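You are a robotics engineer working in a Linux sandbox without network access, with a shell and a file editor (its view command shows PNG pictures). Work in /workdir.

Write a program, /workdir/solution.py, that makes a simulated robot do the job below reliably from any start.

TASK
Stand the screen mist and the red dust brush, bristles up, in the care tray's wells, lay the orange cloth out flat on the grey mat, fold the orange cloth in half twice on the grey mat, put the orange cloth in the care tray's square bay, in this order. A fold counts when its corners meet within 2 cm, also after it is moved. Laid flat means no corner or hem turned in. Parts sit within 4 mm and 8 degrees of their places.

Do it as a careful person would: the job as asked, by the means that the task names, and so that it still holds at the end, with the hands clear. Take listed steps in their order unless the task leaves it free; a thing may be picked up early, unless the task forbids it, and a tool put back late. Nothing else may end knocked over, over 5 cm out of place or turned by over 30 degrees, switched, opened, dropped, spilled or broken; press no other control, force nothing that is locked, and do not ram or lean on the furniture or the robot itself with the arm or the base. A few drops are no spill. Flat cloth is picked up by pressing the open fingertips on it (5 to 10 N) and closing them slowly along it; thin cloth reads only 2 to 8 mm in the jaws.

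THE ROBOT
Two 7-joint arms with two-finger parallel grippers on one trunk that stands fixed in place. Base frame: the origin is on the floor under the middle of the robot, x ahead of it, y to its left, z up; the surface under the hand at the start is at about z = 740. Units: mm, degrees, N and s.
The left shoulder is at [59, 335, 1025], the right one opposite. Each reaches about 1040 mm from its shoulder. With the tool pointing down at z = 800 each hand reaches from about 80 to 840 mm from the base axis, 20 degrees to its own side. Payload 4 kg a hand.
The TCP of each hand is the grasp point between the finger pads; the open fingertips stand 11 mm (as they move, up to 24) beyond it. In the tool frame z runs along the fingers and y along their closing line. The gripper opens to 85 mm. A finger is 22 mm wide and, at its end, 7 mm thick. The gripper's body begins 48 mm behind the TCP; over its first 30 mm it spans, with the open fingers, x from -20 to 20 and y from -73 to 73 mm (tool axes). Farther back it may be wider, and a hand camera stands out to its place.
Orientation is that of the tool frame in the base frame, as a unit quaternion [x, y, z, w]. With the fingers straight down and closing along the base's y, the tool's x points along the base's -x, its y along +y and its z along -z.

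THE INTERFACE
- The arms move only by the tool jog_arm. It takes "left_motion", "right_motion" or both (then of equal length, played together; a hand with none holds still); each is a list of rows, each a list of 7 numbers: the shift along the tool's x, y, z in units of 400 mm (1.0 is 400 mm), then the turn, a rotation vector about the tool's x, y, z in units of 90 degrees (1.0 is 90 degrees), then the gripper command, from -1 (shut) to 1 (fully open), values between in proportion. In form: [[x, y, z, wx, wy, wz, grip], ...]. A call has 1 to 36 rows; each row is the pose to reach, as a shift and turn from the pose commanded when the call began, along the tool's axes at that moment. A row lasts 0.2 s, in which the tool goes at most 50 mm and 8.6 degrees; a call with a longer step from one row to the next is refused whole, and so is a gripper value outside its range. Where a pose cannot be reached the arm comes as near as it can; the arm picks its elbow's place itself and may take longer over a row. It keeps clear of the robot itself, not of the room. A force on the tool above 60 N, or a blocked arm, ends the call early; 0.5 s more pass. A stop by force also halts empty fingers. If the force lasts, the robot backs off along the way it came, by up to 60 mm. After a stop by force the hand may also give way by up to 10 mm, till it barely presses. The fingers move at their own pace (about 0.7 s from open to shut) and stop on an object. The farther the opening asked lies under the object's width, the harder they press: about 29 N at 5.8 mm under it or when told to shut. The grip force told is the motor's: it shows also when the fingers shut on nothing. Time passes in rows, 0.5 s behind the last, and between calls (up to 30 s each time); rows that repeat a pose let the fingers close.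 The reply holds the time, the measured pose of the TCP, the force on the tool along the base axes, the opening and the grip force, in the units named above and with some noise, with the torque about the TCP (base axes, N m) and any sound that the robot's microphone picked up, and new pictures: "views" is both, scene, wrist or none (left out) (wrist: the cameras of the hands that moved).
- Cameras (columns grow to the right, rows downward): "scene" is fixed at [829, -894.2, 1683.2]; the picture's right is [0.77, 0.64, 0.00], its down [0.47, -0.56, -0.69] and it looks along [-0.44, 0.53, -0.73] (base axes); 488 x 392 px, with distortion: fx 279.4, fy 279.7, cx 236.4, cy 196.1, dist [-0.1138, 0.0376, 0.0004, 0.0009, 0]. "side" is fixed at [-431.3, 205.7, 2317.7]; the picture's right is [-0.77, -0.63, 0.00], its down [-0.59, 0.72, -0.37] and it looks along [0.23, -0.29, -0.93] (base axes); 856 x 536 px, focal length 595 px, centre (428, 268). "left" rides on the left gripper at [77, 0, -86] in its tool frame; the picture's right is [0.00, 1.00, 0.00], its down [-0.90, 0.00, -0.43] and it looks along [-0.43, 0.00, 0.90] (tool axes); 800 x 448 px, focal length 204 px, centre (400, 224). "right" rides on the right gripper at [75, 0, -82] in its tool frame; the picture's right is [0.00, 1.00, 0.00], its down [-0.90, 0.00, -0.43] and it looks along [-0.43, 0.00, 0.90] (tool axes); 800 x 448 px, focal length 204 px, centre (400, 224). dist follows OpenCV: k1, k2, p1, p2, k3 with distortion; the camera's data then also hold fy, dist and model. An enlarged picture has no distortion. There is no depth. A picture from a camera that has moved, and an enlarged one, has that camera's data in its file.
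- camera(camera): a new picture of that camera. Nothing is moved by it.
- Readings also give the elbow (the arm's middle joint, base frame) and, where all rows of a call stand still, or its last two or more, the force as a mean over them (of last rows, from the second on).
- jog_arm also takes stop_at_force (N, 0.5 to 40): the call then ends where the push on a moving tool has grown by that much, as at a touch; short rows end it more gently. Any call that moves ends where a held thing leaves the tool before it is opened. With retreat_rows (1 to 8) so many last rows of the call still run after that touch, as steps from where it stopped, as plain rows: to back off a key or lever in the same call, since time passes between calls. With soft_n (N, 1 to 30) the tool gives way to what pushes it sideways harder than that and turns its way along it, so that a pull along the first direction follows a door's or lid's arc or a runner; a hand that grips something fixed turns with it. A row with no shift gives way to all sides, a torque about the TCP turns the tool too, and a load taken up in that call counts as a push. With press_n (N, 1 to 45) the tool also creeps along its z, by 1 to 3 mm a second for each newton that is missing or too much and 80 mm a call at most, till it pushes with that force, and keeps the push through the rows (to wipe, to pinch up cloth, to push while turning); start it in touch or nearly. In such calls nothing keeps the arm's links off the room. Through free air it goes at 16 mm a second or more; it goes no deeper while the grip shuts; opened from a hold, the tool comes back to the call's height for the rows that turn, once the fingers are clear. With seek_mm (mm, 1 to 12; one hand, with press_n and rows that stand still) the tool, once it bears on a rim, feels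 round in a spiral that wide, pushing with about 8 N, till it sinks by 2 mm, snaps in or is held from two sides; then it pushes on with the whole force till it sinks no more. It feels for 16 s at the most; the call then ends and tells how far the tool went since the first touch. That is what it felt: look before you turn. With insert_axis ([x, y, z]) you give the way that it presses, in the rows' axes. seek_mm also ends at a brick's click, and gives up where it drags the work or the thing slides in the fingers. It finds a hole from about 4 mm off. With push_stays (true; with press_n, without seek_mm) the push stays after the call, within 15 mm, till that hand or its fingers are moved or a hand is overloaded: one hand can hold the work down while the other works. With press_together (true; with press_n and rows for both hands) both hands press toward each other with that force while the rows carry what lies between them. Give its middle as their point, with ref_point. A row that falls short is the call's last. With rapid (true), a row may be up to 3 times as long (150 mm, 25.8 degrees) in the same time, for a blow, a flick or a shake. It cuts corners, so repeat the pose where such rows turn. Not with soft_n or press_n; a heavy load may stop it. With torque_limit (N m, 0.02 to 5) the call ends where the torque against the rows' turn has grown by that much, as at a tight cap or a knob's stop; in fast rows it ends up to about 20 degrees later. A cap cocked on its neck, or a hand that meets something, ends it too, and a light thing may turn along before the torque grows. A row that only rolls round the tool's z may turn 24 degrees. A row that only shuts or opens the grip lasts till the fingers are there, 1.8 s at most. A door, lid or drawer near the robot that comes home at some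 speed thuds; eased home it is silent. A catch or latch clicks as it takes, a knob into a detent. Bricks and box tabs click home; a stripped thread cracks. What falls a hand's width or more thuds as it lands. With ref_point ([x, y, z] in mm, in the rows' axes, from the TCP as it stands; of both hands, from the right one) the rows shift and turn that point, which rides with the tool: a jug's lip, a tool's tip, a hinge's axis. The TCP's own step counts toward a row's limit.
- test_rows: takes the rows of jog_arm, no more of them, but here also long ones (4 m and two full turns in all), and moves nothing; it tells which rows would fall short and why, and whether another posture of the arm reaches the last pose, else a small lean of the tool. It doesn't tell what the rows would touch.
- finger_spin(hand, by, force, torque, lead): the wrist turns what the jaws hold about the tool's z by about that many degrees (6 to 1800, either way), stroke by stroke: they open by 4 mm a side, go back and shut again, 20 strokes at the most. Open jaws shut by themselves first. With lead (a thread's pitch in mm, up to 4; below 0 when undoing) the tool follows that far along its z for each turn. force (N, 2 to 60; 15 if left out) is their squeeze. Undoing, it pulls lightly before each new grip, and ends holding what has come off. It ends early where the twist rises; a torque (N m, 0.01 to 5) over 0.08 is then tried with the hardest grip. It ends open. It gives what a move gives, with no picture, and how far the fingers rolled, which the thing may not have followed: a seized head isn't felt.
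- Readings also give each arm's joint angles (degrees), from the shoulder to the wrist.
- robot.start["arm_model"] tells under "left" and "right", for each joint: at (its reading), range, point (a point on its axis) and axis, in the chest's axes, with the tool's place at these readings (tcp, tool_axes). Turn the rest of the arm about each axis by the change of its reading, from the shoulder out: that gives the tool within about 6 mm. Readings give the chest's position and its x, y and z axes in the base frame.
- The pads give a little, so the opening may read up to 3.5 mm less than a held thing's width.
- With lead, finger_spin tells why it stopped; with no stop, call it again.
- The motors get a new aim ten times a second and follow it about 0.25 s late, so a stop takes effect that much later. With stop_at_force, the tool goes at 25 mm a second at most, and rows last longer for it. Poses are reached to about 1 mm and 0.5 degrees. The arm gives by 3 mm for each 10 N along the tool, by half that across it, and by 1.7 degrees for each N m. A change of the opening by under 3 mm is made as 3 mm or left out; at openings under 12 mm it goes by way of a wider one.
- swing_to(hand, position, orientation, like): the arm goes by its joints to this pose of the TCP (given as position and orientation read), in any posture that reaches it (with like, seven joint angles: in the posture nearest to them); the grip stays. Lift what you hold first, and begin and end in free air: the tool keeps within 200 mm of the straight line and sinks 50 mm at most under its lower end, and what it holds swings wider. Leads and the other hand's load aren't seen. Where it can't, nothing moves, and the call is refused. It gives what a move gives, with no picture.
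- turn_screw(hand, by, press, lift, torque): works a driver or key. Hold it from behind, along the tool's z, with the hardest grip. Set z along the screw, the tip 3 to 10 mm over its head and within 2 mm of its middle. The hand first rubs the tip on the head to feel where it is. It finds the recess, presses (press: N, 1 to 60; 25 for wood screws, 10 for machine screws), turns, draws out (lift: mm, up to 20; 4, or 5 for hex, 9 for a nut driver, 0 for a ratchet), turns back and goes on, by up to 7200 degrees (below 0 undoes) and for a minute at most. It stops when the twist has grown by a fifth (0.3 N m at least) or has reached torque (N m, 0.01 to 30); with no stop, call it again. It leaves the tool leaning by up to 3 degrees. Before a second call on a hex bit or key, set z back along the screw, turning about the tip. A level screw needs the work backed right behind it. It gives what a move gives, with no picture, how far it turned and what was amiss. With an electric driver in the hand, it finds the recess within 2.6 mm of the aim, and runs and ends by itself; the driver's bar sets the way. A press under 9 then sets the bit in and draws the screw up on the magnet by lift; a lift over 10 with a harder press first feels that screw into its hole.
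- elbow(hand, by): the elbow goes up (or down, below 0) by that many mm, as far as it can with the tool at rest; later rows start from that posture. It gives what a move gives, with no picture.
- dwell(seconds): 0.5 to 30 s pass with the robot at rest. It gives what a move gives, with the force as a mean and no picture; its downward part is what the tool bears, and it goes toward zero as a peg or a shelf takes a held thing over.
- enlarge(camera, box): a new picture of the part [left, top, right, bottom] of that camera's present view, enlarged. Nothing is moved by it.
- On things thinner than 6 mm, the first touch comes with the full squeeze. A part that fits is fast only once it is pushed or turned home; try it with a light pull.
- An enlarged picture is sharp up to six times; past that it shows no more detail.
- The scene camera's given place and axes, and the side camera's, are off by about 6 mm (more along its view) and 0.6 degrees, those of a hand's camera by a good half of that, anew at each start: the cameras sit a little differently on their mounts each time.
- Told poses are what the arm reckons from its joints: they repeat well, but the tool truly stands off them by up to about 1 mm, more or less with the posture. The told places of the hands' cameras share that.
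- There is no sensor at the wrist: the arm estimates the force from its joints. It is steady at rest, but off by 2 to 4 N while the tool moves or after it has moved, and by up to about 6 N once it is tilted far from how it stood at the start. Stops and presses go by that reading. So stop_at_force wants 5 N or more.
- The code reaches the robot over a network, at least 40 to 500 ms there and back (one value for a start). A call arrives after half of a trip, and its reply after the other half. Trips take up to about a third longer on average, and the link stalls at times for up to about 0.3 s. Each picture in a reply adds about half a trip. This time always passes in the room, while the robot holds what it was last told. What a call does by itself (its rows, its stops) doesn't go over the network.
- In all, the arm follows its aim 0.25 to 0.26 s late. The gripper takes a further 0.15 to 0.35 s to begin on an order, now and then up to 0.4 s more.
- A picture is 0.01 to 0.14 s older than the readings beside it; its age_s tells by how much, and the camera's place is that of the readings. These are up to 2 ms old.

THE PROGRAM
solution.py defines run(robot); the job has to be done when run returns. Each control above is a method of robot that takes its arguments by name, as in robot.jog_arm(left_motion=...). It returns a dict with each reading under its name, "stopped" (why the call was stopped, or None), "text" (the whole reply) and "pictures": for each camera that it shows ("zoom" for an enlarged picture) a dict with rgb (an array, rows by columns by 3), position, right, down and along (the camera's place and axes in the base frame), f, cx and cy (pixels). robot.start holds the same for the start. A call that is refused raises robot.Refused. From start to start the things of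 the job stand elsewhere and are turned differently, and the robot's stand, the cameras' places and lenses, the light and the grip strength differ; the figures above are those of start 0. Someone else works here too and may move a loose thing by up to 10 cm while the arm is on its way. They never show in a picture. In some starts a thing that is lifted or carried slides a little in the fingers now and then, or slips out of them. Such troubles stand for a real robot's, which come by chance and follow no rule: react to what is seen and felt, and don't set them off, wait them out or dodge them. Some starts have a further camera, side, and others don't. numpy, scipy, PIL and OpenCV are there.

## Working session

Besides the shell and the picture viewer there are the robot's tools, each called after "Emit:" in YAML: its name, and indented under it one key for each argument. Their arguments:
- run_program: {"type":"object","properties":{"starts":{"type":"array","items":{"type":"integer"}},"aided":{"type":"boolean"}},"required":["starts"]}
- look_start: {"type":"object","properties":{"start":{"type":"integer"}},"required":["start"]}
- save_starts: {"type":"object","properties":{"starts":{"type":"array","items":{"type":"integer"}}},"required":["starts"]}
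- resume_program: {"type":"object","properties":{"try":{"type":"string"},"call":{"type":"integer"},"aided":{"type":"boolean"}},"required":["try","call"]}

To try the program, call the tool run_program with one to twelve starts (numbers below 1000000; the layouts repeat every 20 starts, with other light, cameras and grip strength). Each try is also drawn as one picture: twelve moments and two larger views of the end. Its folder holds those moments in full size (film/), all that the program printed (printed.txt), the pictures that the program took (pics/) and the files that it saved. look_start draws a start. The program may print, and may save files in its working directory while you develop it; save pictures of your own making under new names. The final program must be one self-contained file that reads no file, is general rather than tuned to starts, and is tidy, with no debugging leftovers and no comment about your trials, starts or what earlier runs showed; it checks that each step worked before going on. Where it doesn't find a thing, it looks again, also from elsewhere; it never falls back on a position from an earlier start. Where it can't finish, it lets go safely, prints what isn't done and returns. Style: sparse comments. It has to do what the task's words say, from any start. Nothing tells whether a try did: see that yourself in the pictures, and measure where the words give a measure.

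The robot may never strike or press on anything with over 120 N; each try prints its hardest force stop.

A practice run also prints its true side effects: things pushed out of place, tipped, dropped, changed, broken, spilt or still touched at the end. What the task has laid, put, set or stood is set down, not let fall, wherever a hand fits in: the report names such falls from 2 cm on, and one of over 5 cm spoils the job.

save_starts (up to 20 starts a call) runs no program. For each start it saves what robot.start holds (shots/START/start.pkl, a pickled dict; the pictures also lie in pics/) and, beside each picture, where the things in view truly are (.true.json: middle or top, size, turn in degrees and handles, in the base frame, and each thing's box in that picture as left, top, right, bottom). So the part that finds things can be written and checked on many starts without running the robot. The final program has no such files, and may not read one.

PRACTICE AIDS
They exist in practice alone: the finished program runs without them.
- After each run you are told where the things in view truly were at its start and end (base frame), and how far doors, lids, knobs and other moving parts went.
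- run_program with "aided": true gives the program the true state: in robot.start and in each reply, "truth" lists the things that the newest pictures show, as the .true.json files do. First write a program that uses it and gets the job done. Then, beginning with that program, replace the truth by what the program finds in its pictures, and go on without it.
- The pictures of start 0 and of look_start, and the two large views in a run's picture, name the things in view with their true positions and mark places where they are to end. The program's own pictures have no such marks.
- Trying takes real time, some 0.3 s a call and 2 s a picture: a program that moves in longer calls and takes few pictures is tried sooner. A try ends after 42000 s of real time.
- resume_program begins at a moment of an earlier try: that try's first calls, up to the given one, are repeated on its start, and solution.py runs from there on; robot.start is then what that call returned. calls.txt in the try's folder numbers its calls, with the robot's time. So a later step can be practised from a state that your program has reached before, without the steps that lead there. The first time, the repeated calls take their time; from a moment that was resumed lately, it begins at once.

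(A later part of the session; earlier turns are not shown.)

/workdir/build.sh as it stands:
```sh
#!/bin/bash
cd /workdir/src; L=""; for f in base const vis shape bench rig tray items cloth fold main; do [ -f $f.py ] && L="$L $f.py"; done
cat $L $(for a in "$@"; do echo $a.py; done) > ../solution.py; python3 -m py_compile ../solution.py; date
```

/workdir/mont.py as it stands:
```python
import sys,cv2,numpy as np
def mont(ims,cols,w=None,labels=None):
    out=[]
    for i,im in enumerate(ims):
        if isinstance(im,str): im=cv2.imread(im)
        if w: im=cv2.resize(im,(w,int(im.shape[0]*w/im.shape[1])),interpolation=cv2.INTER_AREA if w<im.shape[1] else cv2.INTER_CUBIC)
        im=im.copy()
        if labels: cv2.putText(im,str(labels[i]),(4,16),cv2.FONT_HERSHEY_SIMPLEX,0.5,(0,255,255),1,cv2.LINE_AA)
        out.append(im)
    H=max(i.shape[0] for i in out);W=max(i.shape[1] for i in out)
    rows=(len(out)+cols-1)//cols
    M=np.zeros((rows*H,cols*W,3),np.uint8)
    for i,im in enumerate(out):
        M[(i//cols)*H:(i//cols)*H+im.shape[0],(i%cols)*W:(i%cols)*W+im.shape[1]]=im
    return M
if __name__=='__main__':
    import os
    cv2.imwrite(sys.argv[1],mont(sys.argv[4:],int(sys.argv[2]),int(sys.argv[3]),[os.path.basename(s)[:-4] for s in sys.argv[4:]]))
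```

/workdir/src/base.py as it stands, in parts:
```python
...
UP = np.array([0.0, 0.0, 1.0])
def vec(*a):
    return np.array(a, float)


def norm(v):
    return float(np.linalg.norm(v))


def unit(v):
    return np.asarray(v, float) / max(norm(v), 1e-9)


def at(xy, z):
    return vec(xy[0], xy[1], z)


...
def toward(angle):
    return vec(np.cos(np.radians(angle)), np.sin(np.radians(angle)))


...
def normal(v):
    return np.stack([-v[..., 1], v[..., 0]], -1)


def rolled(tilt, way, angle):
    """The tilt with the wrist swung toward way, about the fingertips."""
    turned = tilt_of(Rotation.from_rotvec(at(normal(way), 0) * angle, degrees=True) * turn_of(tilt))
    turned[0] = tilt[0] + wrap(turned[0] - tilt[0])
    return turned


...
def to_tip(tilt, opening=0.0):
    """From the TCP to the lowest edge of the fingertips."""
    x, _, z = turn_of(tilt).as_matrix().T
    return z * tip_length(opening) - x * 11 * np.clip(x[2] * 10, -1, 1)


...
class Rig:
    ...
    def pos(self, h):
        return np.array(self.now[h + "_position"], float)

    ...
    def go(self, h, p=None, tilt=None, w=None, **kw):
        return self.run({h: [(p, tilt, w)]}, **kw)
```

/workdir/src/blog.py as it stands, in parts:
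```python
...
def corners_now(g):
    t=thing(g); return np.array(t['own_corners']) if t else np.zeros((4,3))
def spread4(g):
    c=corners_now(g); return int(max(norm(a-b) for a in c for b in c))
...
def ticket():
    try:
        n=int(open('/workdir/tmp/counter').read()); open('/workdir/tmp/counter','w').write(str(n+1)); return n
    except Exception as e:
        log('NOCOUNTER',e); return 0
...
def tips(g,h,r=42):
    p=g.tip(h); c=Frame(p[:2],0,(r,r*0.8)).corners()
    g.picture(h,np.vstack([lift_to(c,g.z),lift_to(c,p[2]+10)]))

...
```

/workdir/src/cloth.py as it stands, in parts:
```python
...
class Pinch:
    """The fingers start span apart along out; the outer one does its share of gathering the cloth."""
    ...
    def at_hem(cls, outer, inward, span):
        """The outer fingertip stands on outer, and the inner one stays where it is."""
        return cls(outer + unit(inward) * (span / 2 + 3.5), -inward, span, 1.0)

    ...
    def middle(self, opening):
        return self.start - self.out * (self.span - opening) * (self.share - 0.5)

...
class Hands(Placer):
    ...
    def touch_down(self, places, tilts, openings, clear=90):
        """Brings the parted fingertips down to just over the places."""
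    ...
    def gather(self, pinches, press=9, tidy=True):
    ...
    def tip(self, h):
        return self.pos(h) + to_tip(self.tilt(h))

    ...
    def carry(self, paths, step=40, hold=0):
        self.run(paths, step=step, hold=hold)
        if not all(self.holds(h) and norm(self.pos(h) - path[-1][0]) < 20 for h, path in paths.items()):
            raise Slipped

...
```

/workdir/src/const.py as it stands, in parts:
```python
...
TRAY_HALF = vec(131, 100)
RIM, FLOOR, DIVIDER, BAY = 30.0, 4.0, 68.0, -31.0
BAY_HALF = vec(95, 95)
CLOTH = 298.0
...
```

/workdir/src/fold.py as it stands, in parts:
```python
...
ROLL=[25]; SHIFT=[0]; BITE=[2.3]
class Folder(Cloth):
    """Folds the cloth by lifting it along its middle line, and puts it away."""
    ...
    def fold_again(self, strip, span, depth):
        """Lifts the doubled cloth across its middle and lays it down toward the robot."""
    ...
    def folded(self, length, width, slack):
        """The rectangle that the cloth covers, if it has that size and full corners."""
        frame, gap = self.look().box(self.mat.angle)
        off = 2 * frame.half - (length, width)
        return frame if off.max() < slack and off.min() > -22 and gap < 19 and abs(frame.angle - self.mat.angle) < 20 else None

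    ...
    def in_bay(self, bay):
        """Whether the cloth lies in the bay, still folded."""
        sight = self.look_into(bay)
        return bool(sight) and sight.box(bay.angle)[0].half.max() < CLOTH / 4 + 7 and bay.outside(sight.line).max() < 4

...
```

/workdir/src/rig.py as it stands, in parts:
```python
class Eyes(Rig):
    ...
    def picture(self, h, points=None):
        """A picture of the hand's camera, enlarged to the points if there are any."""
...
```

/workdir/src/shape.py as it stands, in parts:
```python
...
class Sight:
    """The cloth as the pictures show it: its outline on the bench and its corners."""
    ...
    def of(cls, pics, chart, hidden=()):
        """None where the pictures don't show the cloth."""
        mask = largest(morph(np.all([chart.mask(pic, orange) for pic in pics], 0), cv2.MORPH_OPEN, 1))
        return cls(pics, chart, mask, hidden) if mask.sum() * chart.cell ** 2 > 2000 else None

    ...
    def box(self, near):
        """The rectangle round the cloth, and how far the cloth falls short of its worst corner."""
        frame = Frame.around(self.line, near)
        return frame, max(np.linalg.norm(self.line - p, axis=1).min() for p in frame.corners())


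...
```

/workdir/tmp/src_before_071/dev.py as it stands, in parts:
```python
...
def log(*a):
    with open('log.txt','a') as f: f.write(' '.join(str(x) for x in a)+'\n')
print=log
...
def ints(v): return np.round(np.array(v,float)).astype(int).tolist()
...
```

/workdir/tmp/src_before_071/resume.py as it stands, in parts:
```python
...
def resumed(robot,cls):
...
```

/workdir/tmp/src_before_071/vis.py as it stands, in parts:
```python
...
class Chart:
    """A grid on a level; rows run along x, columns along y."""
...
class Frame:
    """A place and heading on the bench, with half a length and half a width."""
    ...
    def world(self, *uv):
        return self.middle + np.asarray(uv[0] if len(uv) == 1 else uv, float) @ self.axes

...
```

```bash
cd /workdir; cat > src/exp34.py <<'E'

_bite=Folder.bite_deeper
def _bd(g,ridge):
    tips(g,'right'); r=_bite(g,ridge); tips(g,'right'); return r
Folder.bite_deeper=_bd
def run(robot):
    g=resumed(robot,Folder); BITE[0]=9; ROLL[0]=15
    strip=Frame((517.5,8),1.3,(149.8,74))
    if g.fold_again(strip,46,5.5):
        g.folded(CLOTH/2,CLOTH/2,11)
E
./build.sh dev resume blog exp34 guard; cut -c1-200 src/resume.py | head -20
```

```text
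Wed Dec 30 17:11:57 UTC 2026

import base64 as _b64, zlib as _zlib
_STATES=_pickle.loads(_zlib.decompress(_b64.b64decode("eJzs1n2QXWV9AODdbDYE0JBExomOdeLH2BUL5oMQErD3SCzXstkUIWnBkVnu7t7de8Pu3s3duySLBGOnMaxzsJGcAEnpaAtVo9WhWJ2Amd61VagV0UlV1CAKVRwkaiiV+kFrzz3n3M2STQK2M
def resumed(robot,cls):
    now=dict(robot.start)
    log('resume keys',[k for k in now])
    T={t['name']:t for t in now.get('truth') or []}
    def miss(s):
        d=norm(np.array(s['start']['chest position'])-now['chest position'])+100*norm(np.array(s['start']['chest axes'])-now['chest axes']) if 'chest position' in now else 0
        return d+(norm(np.array(T['grey mat']['top'][:2])-s['mat'][0]) if 'grey mat' in T else 0)
    s=min(_STATES,key=miss); log('resumed',s['name'])
    class Proxy:
        start=s['start']
        def __getattr__(self,n): return getattr(robot,n)
    g=cls(Proxy()); g.now.update(now); g.fixes=s['fixes']; g.mat=Frame(*s['mat']); g.z=s['z']; g.name=s['name']
    g.opening={h:0.0 if g.width(h)<12 else min(85.0,g.width(h)) for h in HANDS}
    return g
```

Emit:
resume_program:
  try: "052_start61"
  call: 131
  aided: true

```text
start 61: the program ran to its end; ended at 315 s after 27 calls; force stops 0; side effects: none; picture: runs/072_start61/film.png
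truly, at the start (base frame, mm): screen mist middle [346.0, 287.0, 785.0], turned -65.0 degrees; red dust brush middle [365.0, 223.0, 768.0], turned 102.0 degrees; orange cloth middle [401.0, -263.0, 764.0], its own corners [[405.0, -269.0, 740.0], [388.0, -363.0, 741.0], [408.0, -234.0, 778.0], [436.0, -170.0, 741.0]], 23% lying open; grey mat top [518.0, 5.0, 740.0], turned -90.0 degrees; care tray's square bay top [507.0, 315.0, 744.0], turned -90.0 degrees; care tray middle [538.0, 315.0, 755.0], turned -90.0 degrees; white charging lead middle [617.0, -360.0, 742.0]
truly, at the end (base frame, mm): screen mist middle [637.0, 373.0, 789.0], turned -65.0 degrees; red dust brush middle [637.0, 256.0, 772.0], turned 102.0 degrees; orange cloth middle [515.0, 14.0, 747.0], its own corners [[626.0, -58.0, 744.0], [403.0, -59.0, 743.0], [403.0, -60.0, 741.0], [632.0, -54.0, 744.0]], 39% lying open; grey mat top [518.0, 5.0, 740.0], turned -90.0 degrees; care tray's square bay top [507.0, 315.0, 744.0], turned -90.0 degrees; care tray middle [538.0, 315.0, 755.0], turned -90.0 degrees; white charging lead middle [617.0, -360.0, 742.0]; small flat plug middle [716.0, -334.0, 744.0], turned -90.0 degrees; wide plug middle [717.0, -386.0, 744.0], turned -90.0 degrees
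```

```bash
cd /workdir; cut -c1-210 runs/072_start61/log.txt | tail -28 | sed 's/jog_ //'; python3 kv.py 2 700 "072_start61/k*tips*"
```

```text
#4 269.4s/1719 bare_lower_layer<fold_again | r [520,-63,766] [-89,2,0] w45.5 F[0,0,0] C[[667,-62,742],[370,-67,745],[367,-64,741],[666,-62,741]] 0.51
#5 272.3s/1752 bare_lower_layer<fold_again | r [520,-50,764] [-89,2,0] w45.9 F[0,-1,6] T0.00 r0.1 C[[664,-62,742],[372,-66,745],[367,-64,741],[666,-62,741]] 0.51
#6 274.6s/1780 bare_lower_layer<fold_again | r [521,-59,764] [-89,-22,0] w45.9 F[-2,-3,11] T0.06 r-0.1 C[[664,-62,742],[372,-66,745],[367,-64,741],[666,-62,741]] 0.51
#7 276.7s/1799 lean_on_crease<fold_again | l [516,77,784] [91,-14,0] w46.2 F[-2,-1,1] C[[664,-62,742],[372,-66,745],[367,-64,741],[666,-62,741]] 0.51
#8 Nones/1802 enla hem<lean_on_crease C[[664,-62,742],[372,-66,745],[367,-64,741],[666,-62,741]] 0.51
#9 278.2s/1815 lean_on_crease<fold_again | l [516,76,769] [91,-14,0] w46.2 F[-1,0,2] C[[664,-62,742],[372,-66,745],[367,-64,741],[666,-62,741]] 0.51
#10 279.9s/1835 fold_again | l [517,75,764] [91,-14,0] w46.2 F[-2,2,6] T-0.50 r0.2 | r [520,-59,764] [-89,-22,0] w45.9 F[0,0,7] T0.05 r0.1 C[[664,-62,742],[372,-66,745],[367,-64,741],[666,-62,741]] 0.51
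#11 289.2s/1957 gather<fold_again | l [516,74,766] [91,-14,0] w5.5 F[-2,-1,7] T-0.12 r-0.1 | r [519,-59,767] [-89,-22,0] w2.2 F[-1,0,7] T0.13 r0.2 C[[642,-58,747],[393,-63,744],[388,-65,741],[646,-61,745]]
#12 291.1s/1981 gather<fold_again | l [516,75,783] [92,-14,0] w1.9 F[0,-1,-1] | r [519,-59,783] [-89,-22,0] w2.2 F[-1,1,0] C[[636,-51,745],[395,-64,744],[390,-66,741],[643,-59,744]] 0.42
#13 Nones/1985 enla tips<_bd C[[636,-51,745],[395,-64,744],[390,-66,741],[643,-59,744]] 0.42
#14 292.5s/2003 bite_deeper<_bd | r [519,-59,771] [-89,-22,0] w2.2 F[0,1,1] C[[636,-51,745],[395,-64,744],[390,-66,741],[643,-59,744]] 0.42
#15 293.8s/2021 bite_deeper<_bd | r [519,-59,769] [-89,-22,0] w26.3 F[0,0,2] C[[636,-51,746],[396,-64,744],[390,-66,741],[643,-59,744]] 0.42
#16 295.4s/2041 bite_deeper<_bd | r [519,-44,770] [-89,-9,0] w26.3 F[1,1,1] C[[636,-51,745],[396,-64,744],[390,-66,741],[643,-59,744]] 0.42
#17 296.9s/2063 bite_deeper<_bd | r [519,-43,767] [-89,-9,0] w26.3 F[1,1,3] T-0.34 r0.0 C[[636,-51,745],[396,-64,744],[390,-66,741],[643,-59,744]] 0.42
#18 300.2s/2107 gather<bite_deeper | r [519,-43,767] [-89,-9,0] w11.1 F[-3,0,6] T0.13 r-0.5 C[[631,-54,745],[396,-64,744],[390,-66,741],[642,-59,744]] 0.42
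#19 301.5s/2122 gather<bite_deeper | r [519,-42,786] [-89,-9,0] w11.1 F[0,1,0] C[[629,-55,744],[395,-64,744],[390,-66,741],[642,-59,744]] 0.42
>> bite_deeper True
#20 Nones/2126 enla tips<_bd C[[629,-55,744],[395,-64,744],[390,-66,741],[642,-59,744]] 0.42
#21 303.6s/2152 stretch<fold_again | l [515,78,782] [92,-14,0] w1.9 F[0,-3,2] | r [519,-46,786] [-89,-9,0] w11.1 F[0,4,1] C[[626,-55,744],[396,-64,744],[391,-66,741],[640,-59,744]] 0.42 STOP stopped in row
>> stretch 135.87
#22 304.9s/2167 carry<fold_again | l [516,78,818] [92,-14,0] w1.9 F[1,-2,0] | r [519,-45,821] [-89,-8,0] w11.1 F[1,3,0] C[[612,-52,742],[407,-59,744],[402,-59,741],[633,-54,745]] 0.36
#23 Nones/2171 came left_behind<fold_again C[[612,-52,742],[407,-59,744],[402,-59,741],[633,-54,745]] 0.36
>> left_behind 0.89
#24 307.2s/2195 unpinch<fold_again | l [517,77,773] [92,-14,0] w1.9 F[-1,-1,8] | r [519,-45,770] [-89,-8,0] w11.1 F[1,0,3] C[[622,-58,745],[405,-58,743],[403,-59,741],[632,-54,744]] 0.39
#25 308.7s/2213 unpinch<fold_again | l [516,77,773] [92,-14,0] w1.9 F[0,-2,6] T-0.27 r-0.0 | r [520,-45,769] [-89,-8,0] w11.1 F[1,0,5] T-0.05 r0.1 C[[622,-58,745],[405,-58,743],[403,-60,741],[632,-54,744]]
#26 313.8s/2268 unpinch<fold_again | l [516,76,763] [92,-14,0] w51.1 F[-1,0,5] T-0.19 r0.4 | r [519,-44,767] [-89,-9,0] w31.1 F[-1,0,4] T0.13 r0.2 C[[625,-60,745],[403,-59,743],[403,-60,741],[632,-54,744]]
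#27 314.9s/2276 unpinch<fold_again | l [516,75,791] [92,-14,1] w51.1 F[0,1,0] | r [519,-45,796] [-89,-8,0] w31.1 F[0,1,0] C[[626,-58,744],[403,-59,743],[403,-60,741],[632,-54,744]] 0.39
>> fold_again False
```

View /workdir/tmp/a.png

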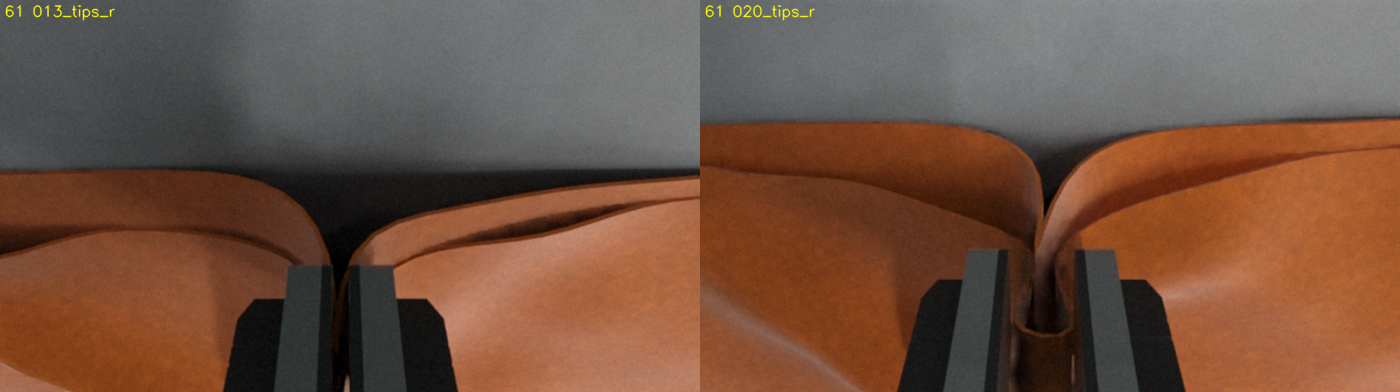

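Emit:
save_starts:
  starts: [105]

```text
shots/105: start.pkl, pics/000_scene.true.json, pics/000_right.true.json, pics/000_left.true.json, pics/000_side.true.json
```

```bash
cd /workdir; cat mkresume.py | cut -c1-200; sed -n 148,158p runs/071_start105/calls.txt | cut -c1-120; grep "^#15[0-5] " runs/071_start105/log.txt | cut -c1-150; python3 - <<'E'
import numpy as np
def trail(P,th,L):
    out=[]
    for a,b in zip(P,P[1:]):
        a,b=np.array(a,float),np.array(b,float); d=np.linalg.norm(b-a); ph=np.arctan2(*(b-a)[::-1])
        for _ in range(50): th+=np.degrees(np.sin(ph-np.radians(th))*d/50/L)
        out.append(round(th))
    return out
for L in(80,100,130):
    print(L,trail([(-122,-358),(-128,-290),(-126,-170),(-110,-90),(-88,-25),(-45,22),(46,52)],135,L),trail([(-146,-338),(-150,-290),(-142,-170),(-118,-85),(-80,-15),(-25,25),(59,59)],135,L))
E
```

```text
"""usage: mkresume.py try:call ...  -> src/resume.py with what a resumed program lacks"""
import sys,pickle,base64,zlib,re,glob,numpy as np
out=[]
for a in sys.argv[1:]:
    t,c=a.split(':'); k=int(re.search(r'start(\d+)',t)[1])
    st=None
    for f in (f'runs/{t}/start.pkl',f'shots/{k}/start.pkl'):
        try: st=pickle.load(open(f,'rb')); break
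        except FileNotFoundError: pass
    st={n:v for n,v in st.items() if n not in('text','truth')}
    st['pictures']={h:dict(st['pictures'][h],rgb=np.zeros((448,800,3),np.uint8)) for h in('left','right')}
    fixes={};mat=None;z=740
    for f in sorted(glob.glob(f'runs/{t}/k*.pkl')):
        d=pickle.load(open(f,'rb')); fixes[d['hand']]=d['fix']; mat=d['mat']; z=d['z']
    out.append(dict(name=a,start=st,fixes=fixes,mat=mat,z=z))
blob=base64.b64encode(zlib.compress(pickle.dumps(out))).decode()
open('src/resume.py','w').write(f'''
import base64 as _b64, zlib as _zlib
_STATES=_pickle.loads(_zlib.decompress(_b64.b64decode("{blob}")))
def resumed(robot,cls):
    now=dict(robot.start)
    log('resume keys',[k for k in now])
    T={{t['name']:t for t in now.get('truth') or []}}
    def miss(s):
        d=norm(np.array(s['start']['chest position'])-now['chest position'])+100*norm(np.array(s['start']['chest axes'])-now['chest axes']) if 'chest position' in now else 0
        return d+(norm(np.array(T['grey mat']['top'][:2])-s['mat'][0]) if 'grey mat' in T else 0)
    s=min(_STATES,key=miss); log('resumed',s['name'])
    class Proxy:
        start=s['start']
        def __getattr__(self,n): return getattr(robot,n)
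    g=cls(Proxy()); g.now.update(now); g.fixes=s['fixes']; g.mat=Frame(*s['mat']); g.z=s['z']; g.name=s['name']
    g.opening={{h:0.0 if g.width(h)<12 else min(85.0,g.width(h)) for h in HANDS}}
    return g
''')
148 336.6 s jog_arm
149 337.0 s camera
150 343.0 s jog_arm
151 343.4 s enlarge
152 344.1 s enlarge
153 345.7 s jog_arm
154 348.2 s jog_arm
155 349.8 s jog_arm
156 351.7 s jog_arm
157 355.0 s jog_arm
158 357.0 s jog_arm
#150 343.0s/2513 jog_ look<_lk | l [528,95,1060] [0,8,0] w85.2 F[1,1,-1] | r [529,-233,1061] [0,8,0] w85.2 F[-1,2,-1] C[[597,-204,743],[597,-200,742],
#151 Nones/2514 enla look<_lk C[[597,-204,743],[597,-200,742],[590,-204,741],[592,-203,747]] 0.27
#152 Nones/2516 enla look<_lk C[[597,-204,743],[597,-200,742],[590,-204,741],[592,-203,747]] 0.27
#153 345.7s/2519 jog_ stow<put_away | r [469,-261,1070] [0,12,0] w85.2 F[2,1,1] C[[597,-204,743],[597,-200,742],[590,-204,741],[592,-203,747]] 0.27
#154 348.2s/2523 jog_ touch_down<pinch | l [462,-74,810] [45,0,0] w52.4 F[1,1,-1] C[[597,-204,743],[597,-200,742],[590,-204,741],[592,-203,747]] 0.27
#155 349.8s/2527 jog_ touch_down<pinch | l [462,-73,765] [45,0,0] w52.4 F[0,0,0] C[[597,-204,743],[597,-200,742],[590,-204,741],[592,-203,747]] 0.27
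80 [113, 94, 84, 77, 61, 32] [117, 93, 80, 69, 50, 31]
100 [116, 97, 87, 79, 64, 37] [120, 97, 83, 71, 54, 35]
130 [119, 101, 91, 83, 70, 44] [123, 101, 88, 76, 60, 42]
```

```bash
cd /workdir; python3 mkresume.py 071_start105:153; grep "^OPEN\|^TRAY" runs/071_start105/log.txt | sed -n '9,12p'; cat > src/exp35.py <<'E'

def sp(g,tag): 
    c=corners_now(g); log('SP',tag,spread4(g),ints(c-c.mean(0)*vec(1,1,0)-vec(0,0,740)))
def packet_of(g):
    s=Sight.of([g.picture('left')],Chart(g.mat.world(0,-90),vec(300,440),g.z+1)); return s.box(g.mat.angle)[0]
def squeeze(g,packet,d,span,press):
    out=unit(packet.axes[1]-packet.axes[0]); corner=packet.world(-packet.half[0],packet.half[1])
    k=Pinch(corner-out*d,normal(out),span,tilt=vec(packet.angle-45,0,0))
    g.touch_down({'left':k.start},{'left':k.tilt},{'left':span}); g.run({'left':[(None,)]},hold=4,press_n=press); tips(g,'left',60)
    ok=g.gather({'left':k},press,tidy=False); tips(g,'left',60); sp(g,'grip'); return ok
def run(robot):
    g=resumed(robot,Folder); n=ticket(); log('TICKET',n)
    g.tray=Frame((638,265.5),0,TRAY_HALF); bay=Frame(g.tray.world(BAY,0),0,BAY_HALF)
    packet=packet_of(g); log('packet',packet.middle,packet.angle,packet.half)
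    if not squeeze(g,packet,22,80,7): return
    def pose(u,v,z,th,w=None): return (at(bay.world(u,v),g.z+z)-to_tip((th-180,0)),vec(th-180,0,0),w)
    if n==0:
        for c in((-150,-290,24,122),(-142,-170,44,99),(-118,-85,68,86),(-80,-15,68,74),(-25,25,56,58),(50,54,28,43),(59,59,12,43)):
            g.carry({'left':[pose(*c)]},step=20); sp(g,c)
            if c[1] in(-170,-15): g.picture('left')
    else:
        for c in((-135,-350,90,135),(-110,-375,200,135),(-150,-150,215,45)):
            g.carry({'left':[pose(*c)]},step=20,hold=1); sp(g,c); g.picture('right')
        for c in((-125,-125,170,45),(-60,-60,105,45),(0,0,60,45),(50,50,26,45),(59,59,12,45)):
            g.carry({'left':[pose(*c)]},step=20); sp(g,c)
    g.run({'left':[(None,None,w) for w in(14,28,40,40)]}); g.go('left',g.pos('left')+UP*50,step=15); sp(g,'free')
    g.in_bay(bay)
E
echo 0 > tmp/counter; ./build.sh dev resume blog exp35 guard
```

```text
OPEN 97/100 box [-7, 15] 1 [148.6, 148.3] gap 4.6 fill 0.984
OPEN 48/51 box [2, 8] 0 [148.7, 74.3] gap 4.3 fill 0.983
TRAY [638.  265.5] -0.0
OPEN 25/27 box [-97, -85] 0 [77.5, 74.5] gap 11.3 fill 0.962
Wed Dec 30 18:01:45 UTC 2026
```

Emit:
resume_program:
  try: "071_start105"
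  call: 153
  aided: true

```text
start 105: the program ran to its end; ended at 392 s after 22 calls; force stops 0; side effects: none; picture: runs/074_start105/film.png
truly, at the start (base frame, mm): screen mist middle [437.0, 275.0, 785.0], turned -89.0 degrees; red dust brush middle [459.0, 194.0, 768.0], turned -158.0 degrees; orange cloth middle [517.0, -360.0, 763.0], its own corners [[518.0, -371.0, 740.0], [524.0, -463.0, 741.0], [520.0, -332.0, 779.0], [542.0, -256.0, 741.0]], 23% lying open; grey mat top [618.0, -45.0, 740.0], turned -90.0 degrees; care tray's square bay top [607.0, 265.0, 744.0], turned -90.0 degrees; care tray middle [638.0, 265.0, 755.0], turned -90.0 degrees; white charging lead middle [717.0, -410.0, 742.0]
truly, at the end (base frame, mm): screen mist middle [737.0, 323.0, 789.0], turned -88.0 degrees; red dust brush middle [737.0, 207.0, 772.0], turned -158.0 degrees; orange cloth middle [595.0, 277.0, 751.0], its own corners [[520.0, 213.0, 755.0], [512.0, 224.0, 761.0], [511.0, 232.0, 761.0], [539.0, 210.0, 751.0]], 24% lying open; grey mat top [618.0, -45.0, 740.0], turned -90.0 degrees; care tray's square bay top [607.0, 265.0, 744.0], turned -90.0 degrees; care tray middle [638.0, 265.0, 755.0], turned -90.0 degrees; white charging lead middle [717.0, -410.0, 742.0]
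```

```bash
cd /workdir; cut -c1-150 runs/073_start105/log.txt | sed 's/jog_ //; s/ C\[\[.*//' | grep -v "enla\|came"; python3 kv.py 3 520 "073_start105/k*"
```

```text
cut: runs/073_start105/log.txt: No such file or directory
Traceback (most recent call last):
  File "/workdir/kv.py", line 25, in <module>
    cv2.imwrite('/workdir/tmp/a.png',mont([marked(load(f)) for f in fs],int(sys.argv[1]),int(sys.argv[2]),[label(f) for f in fs]))
                                     ~~~~^^^^^^^^^^^^^^^^^^^^^^^^^^^^^^^^^^^^^^^^^^^^^^^^^^^^^^^^^^^^^^^^^^^^^^^^^^^^^^^^^^^^^^^^
  File "/workdir/mont.py", line 10, in mont
    H=max(i.shape[0] for i in out);W=max(i.shape[1] for i in out)
ValueError: max() iterable argument is empty
```

View /workdir/tmp/a.png

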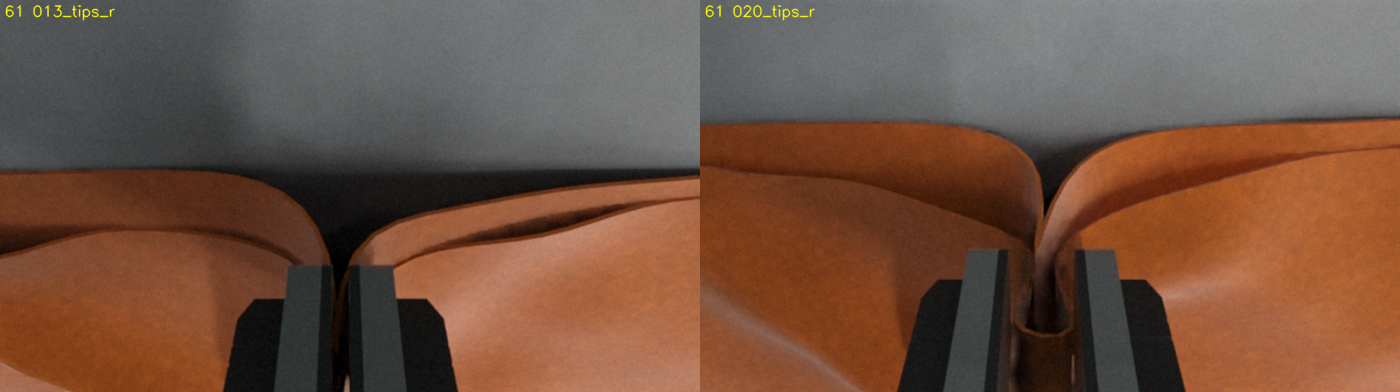

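```bash
cd /workdir; cat > tmp/last.sh <<'E'
#!/bin/bash
cd /workdir; D=$(ls -d runs/[0-9]*_start* | sort | tail -1); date; echo $D
cut -c1-170 $D/log.txt | sed 's/jog_ //; s/ C\[\[.*//' | grep -v "enla\|came\|resume"
python3 kv.py ${1:-3} ${2:-520} "${D#runs/}/k*"
E
chmod +x tmp/last.sh; tmp/last.sh
```

```text
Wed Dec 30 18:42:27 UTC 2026
runs/074_start105
TICKET 0
packet [ 520.99407959 -130.89553928] 0.6052799151437731 [78.68523745 75.7975635 ]
#2 349.0s/1924 touch_down<squeeze | l [457,-72,803] [-44,0,0] w80.3 F[0,1,0]
#3 350.5s/1927 touch_down<squeeze | l [457,-71,758] [-44,0,0] w80.3 F[0,-1,-1]
#4 353.0s/1933 squeeze | l [458,-71,750] [-44,0,0] w85.5 F[1,1,4] T-0.21 r-0.0
#6 355.7s/1950 gather<squeeze | l [458,-72,759] [-44,0,0] w59.1 F[1,0,2] T-0.08 r0.0
#7 365.7s/2058 gather<squeeze | l [460,-73,764] [-44,1,0] w5.2 F[0,0,6] T0.17 r0.0
#8 367.7s/2088 gather<squeeze | l [458,-72,780] [-44,0,0] w2.9 F[0,1,0]
SP grip 14 [[5, 3, 3], [3, -2, 2], [-4, -7, 1], [-4, 6, 8]]
#10 369.8s/2123 carry | l [457,-25,788] [-58,0,0] w2.9 F[1,0,-1]
SP (-150, -290, 24, 122) 17 [[6, 1, 3], [2, -3, 2], [-6, -7, 1], [-2, 8, 8]]
#11 372.3s/2162 carry | l [466,96,808] [-81,0,0] w2.9 F[0,0,-1]
SP (-142, -170, 44, 99) 28 [[5, -1, 3], [-3, -6, 3], [-12, -5, 1], [9, 13, 8]]
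#13 374.9s/2206 carry | l [488,180,832] [-94,0,0] w2.9 F[1,0,0]
SP (-118, -85, 68, 86) 36 [[5, -3, 3], [-7, -6, 3], [-16, -3, 1], [17, 11, 6]]
#14 376.8s/2234 carry | l [527,251,831] [-106,0,0] w2.9 F[1,0,-1]
SP (-80, -15, 68, 74) 38 [[5, -4, 3], [-10, -3, 2], [-17, 2, 1], [21, 6, 3]]
#16 379.2s/2271 carry | l [583,291,820] [-122,0,0] w2.9 F[2,0,-1]
SP (-25, 25, 56, 58) 44 [[2, -6, 18], [-9, 2, 9], [-10, 6, 1], [17, -2, 35]]
#17 381.1s/2303 carry | l [657,318,792] [-137,0,0] w2.9 F[0,2,-2]
SP (50, 54, 28, 43) 35 [[-2, -6, 18], [-8, 4, 24], [-8, 12, 25], [18, -9, 12]]
#18 382.2s/2319 carry | l [666,324,777] [-137,0,0] w2.9 F[0,-2,0]
SP (59, 59, 12, 43) 37 [[-1, -6, 15], [-8, 4, 21], [-10, 12, 22], [19, -10, 12]]
#19 384.9s/2349 run | l [665,325,777] [-137,0,0] w40.0 F[1,0,-1]
#20 386.8s/2354 run | l [666,324,827] [-137,0,0] w40.0 F[1,0,-1]
SP free 36 [[0, -7, 15], [-8, 4, 21], [-10, 12, 21], [18, -10, 11]]
#21 391.3s/2363 look_into<in_bay | l [576,266,1000] [0,20,0] w85.2 F[1,0,0]
BAY True [11.4  1.4] 22.1 [-13, 17] -5 out 3.0 spread 36 [[-87, -52, 11], [-95, -42, 17], [-96, -34, 17], [-68, -56, 7]]
```

View /workdir/tmp/a.png

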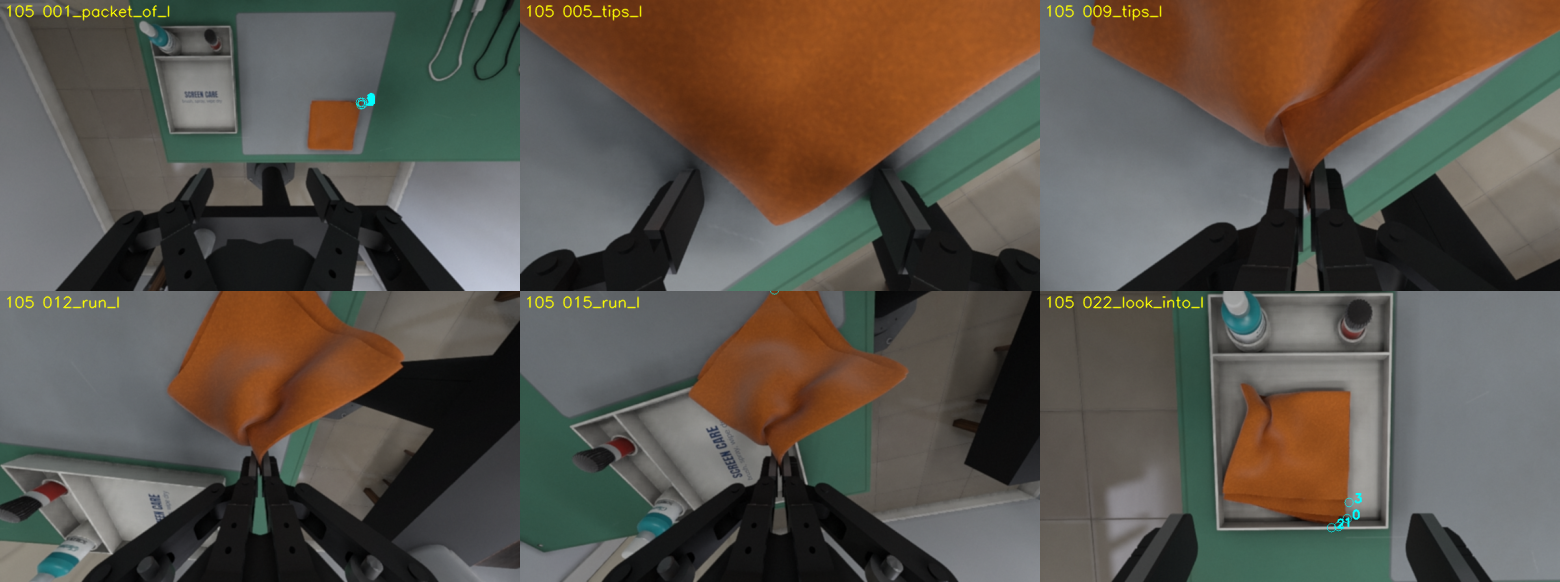

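```bash
cd /workdir; cat > src/exp36.py <<'E'

def sp(g,tag): 
    c=corners_now(g); log('SP',tag,spread4(g),ints(c-c.mean(0)*vec(1,1,0)-vec(0,0,740)),ints(c.mean(0)-g.tip('left')))
def packet_of(g):
    s=Sight.of([g.picture('left')],Chart(g.mat.world(0,-90),vec(300,440),g.z+1)); return s.box(g.mat.angle)[0]
def run(robot):
    g=resumed(robot,Folder); n=ticket(); log('TICKET',n)
    g.tray=Frame((638,265.5),0,TRAY_HALF); bay=Frame(g.tray.world(BAY,0),0,BAY_HALF)
    span,gap,roll,press=[(62,6,3.0,10),(62,6,5,12),(75,6,3,12)][n]
    out=toward(-45); corner=vec(597.5,-204.5)
    k=Pinch.at_hem(corner+out*(gap+3.5),-out,span); k.tilt=rolled(vec(-135,0,0),out,roll)
    g.touch_down({'left':k.start},{'left':k.tilt},{'left':span}); g.run({'left':[(None,)]},hold=4,press_n=press); tips(g,'left',60); sp(g,'press')
    p0=g.pos('left')
    g.run({'left':[(p0+at(k.middle(w)-k.middle(span),0),None,w) for w in np.linspace(span,34,6)[1:]]},hold=1,press_n=press); tips(g,'left',50); sp(g,'half')
    ok=g.gather({'left':k},press,tidy=False); tips(g,'left',50); sp(g,'grip')
    if not ok: return
    def pose(xy,z,th,w=None,roll=0):
        t=rolled(vec(th-90,0,0),toward(th),roll); return (at(xy,g.z+z)-to_tip(t),t,w)
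    t0=g.tip('left')[:2]
    g.carry({'left':[pose(t0+out*10,70,-45)]},step=20); sp(g,'70'); tips(g,'left',80)
    if spread4(g)>30: return
    g.carry({'left':[pose(t0-out*40,200,-45)]},step=20); sp(g,'200')
    g.carry({'left':[pose(bay.world(-130,-130),205,45)]},step=25,hold=1); sp(g,'turned'); g.picture('right')
    for s,z in((-110,165),(-55,105),(0,55),(36,24),(44,12)):
        g.carry({'left':[pose(bay.world(s,s),z,45)]},step=20); sp(g,s)
        if s==-55: g.picture('right')
    g.run({'left':[pose(bay.world(44,44)+toward(45)*w/2,12,45,w) for w in(10,20,30,40,40)]}); g.go('left',g.pos('left')+UP*50,step=15); sp(g,'free')
    g.in_bay(bay)
E
echo 0 > tmp/counter; ./build.sh dev resume blog exp36 guard
```

```text
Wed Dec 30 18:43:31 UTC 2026
```

Emit:
resume_program:
  try: "071_start105"
  call: 153
  aided: true

```text
start 105: the program ran to its end; ended at 367 s after 11 calls; force stops 0; side effects: none; picture: runs/075_start105/film.png
truly, at the start (base frame, mm): screen mist middle [437.0, 275.0, 785.0], turned -89.0 degrees; red dust brush middle [459.0, 194.0, 768.0], turned -158.0 degrees; orange cloth middle [517.0, -360.0, 763.0], its own corners [[518.0, -371.0, 740.0], [524.0, -463.0, 741.0], [520.0, -332.0, 779.0], [542.0, -256.0, 741.0]], 23% lying open; grey mat top [618.0, -45.0, 740.0], turned -90.0 degrees; care tray's square bay top [607.0, 265.0, 744.0], turned -90.0 degrees; care tray middle [638.0, 265.0, 755.0], turned -90.0 degrees; white charging lead middle [717.0, -410.0, 742.0]
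truly, at the end (base frame, mm): screen mist middle [737.0, 323.0, 789.0], turned -88.0 degrees; red dust brush middle [737.0, 207.0, 772.0], turned -158.0 degrees; orange cloth middle [525.0, -133.0, 743.0], its own corners [[597.0, -204.0, 743.0], [597.0, -200.0, 742.0], [590.0, -204.0, 741.0], [592.0, -203.0, 747.0]], 27% lying open; grey mat top [618.0, -45.0, 740.0], turned -90.0 degrees; care tray's square bay top [607.0, 265.0, 744.0], turned -90.0 degrees; white charging lead middle [717.0, -410.0, 742.0]; small flat plug middle [816.0, -384.0, 744.0], turned -90.0 degrees; wide plug middle [817.0, -436.0, 744.0], turned -90.0 degrees; black charging lead middle [718.0, -534.0, 742.0]; round pin plug middle [820.0, -508.0, 744.0], turned -90.0 degrees
```

```bash
cd /workdir; tmp/last.sh
```

```text
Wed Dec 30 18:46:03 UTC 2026
runs/075_start105
TICKET 0
#1 351.0s/20 touch_down | l [580,-187,829] [-135,0,1] w62.4 F[1,-1,-1]
#2 353.0s/25 rise<touch_down | l [580,-187,860] [-135,0,7] w62.4 F[0,1,0]
#3 354.9s/29 run | l [581,-188,844] [-135,0,7] w62.4 F[0,0,1] T-0.02 r7.2
SP press 8 [[3, -1, 3], [3, 3, 2], [-4, -1, 1], [-2, 0, 7]] [11, -13, -78]
#5 357.7s/36 run | l [573,-180,827] [-135,0,7] w33.5 F[0,0,0] T-0.06 r7.2
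SP half 8 [[3, -1, 3], [3, 3, 2], [-4, -1, 1], [-2, 0, 7]] [19, -20, -60]
#7 361.1s/43 gather | l [563,-170,801] [-135,0,7] w0.0 F[0,-1,1] T-0.10 r7.2
#8 362.6s/47 gather | l [563,-171,821] [-135,0,7] w0.0 F[0,0,-1]
#9 364.9s/54 let_go<gather | l [563,-170,820] [-135,0,7] w50.1 F[0,0,-1]
#10 366.0s/56 rise<let_go | l [563,-170,860] [-135,0,7] w50.1 F[1,0,-3]
SP grip 8 [[3, -1, 3], [3, 3, 2], [-4, -1, 1], [-2, 0, 7]] [29, -30, -93]
```

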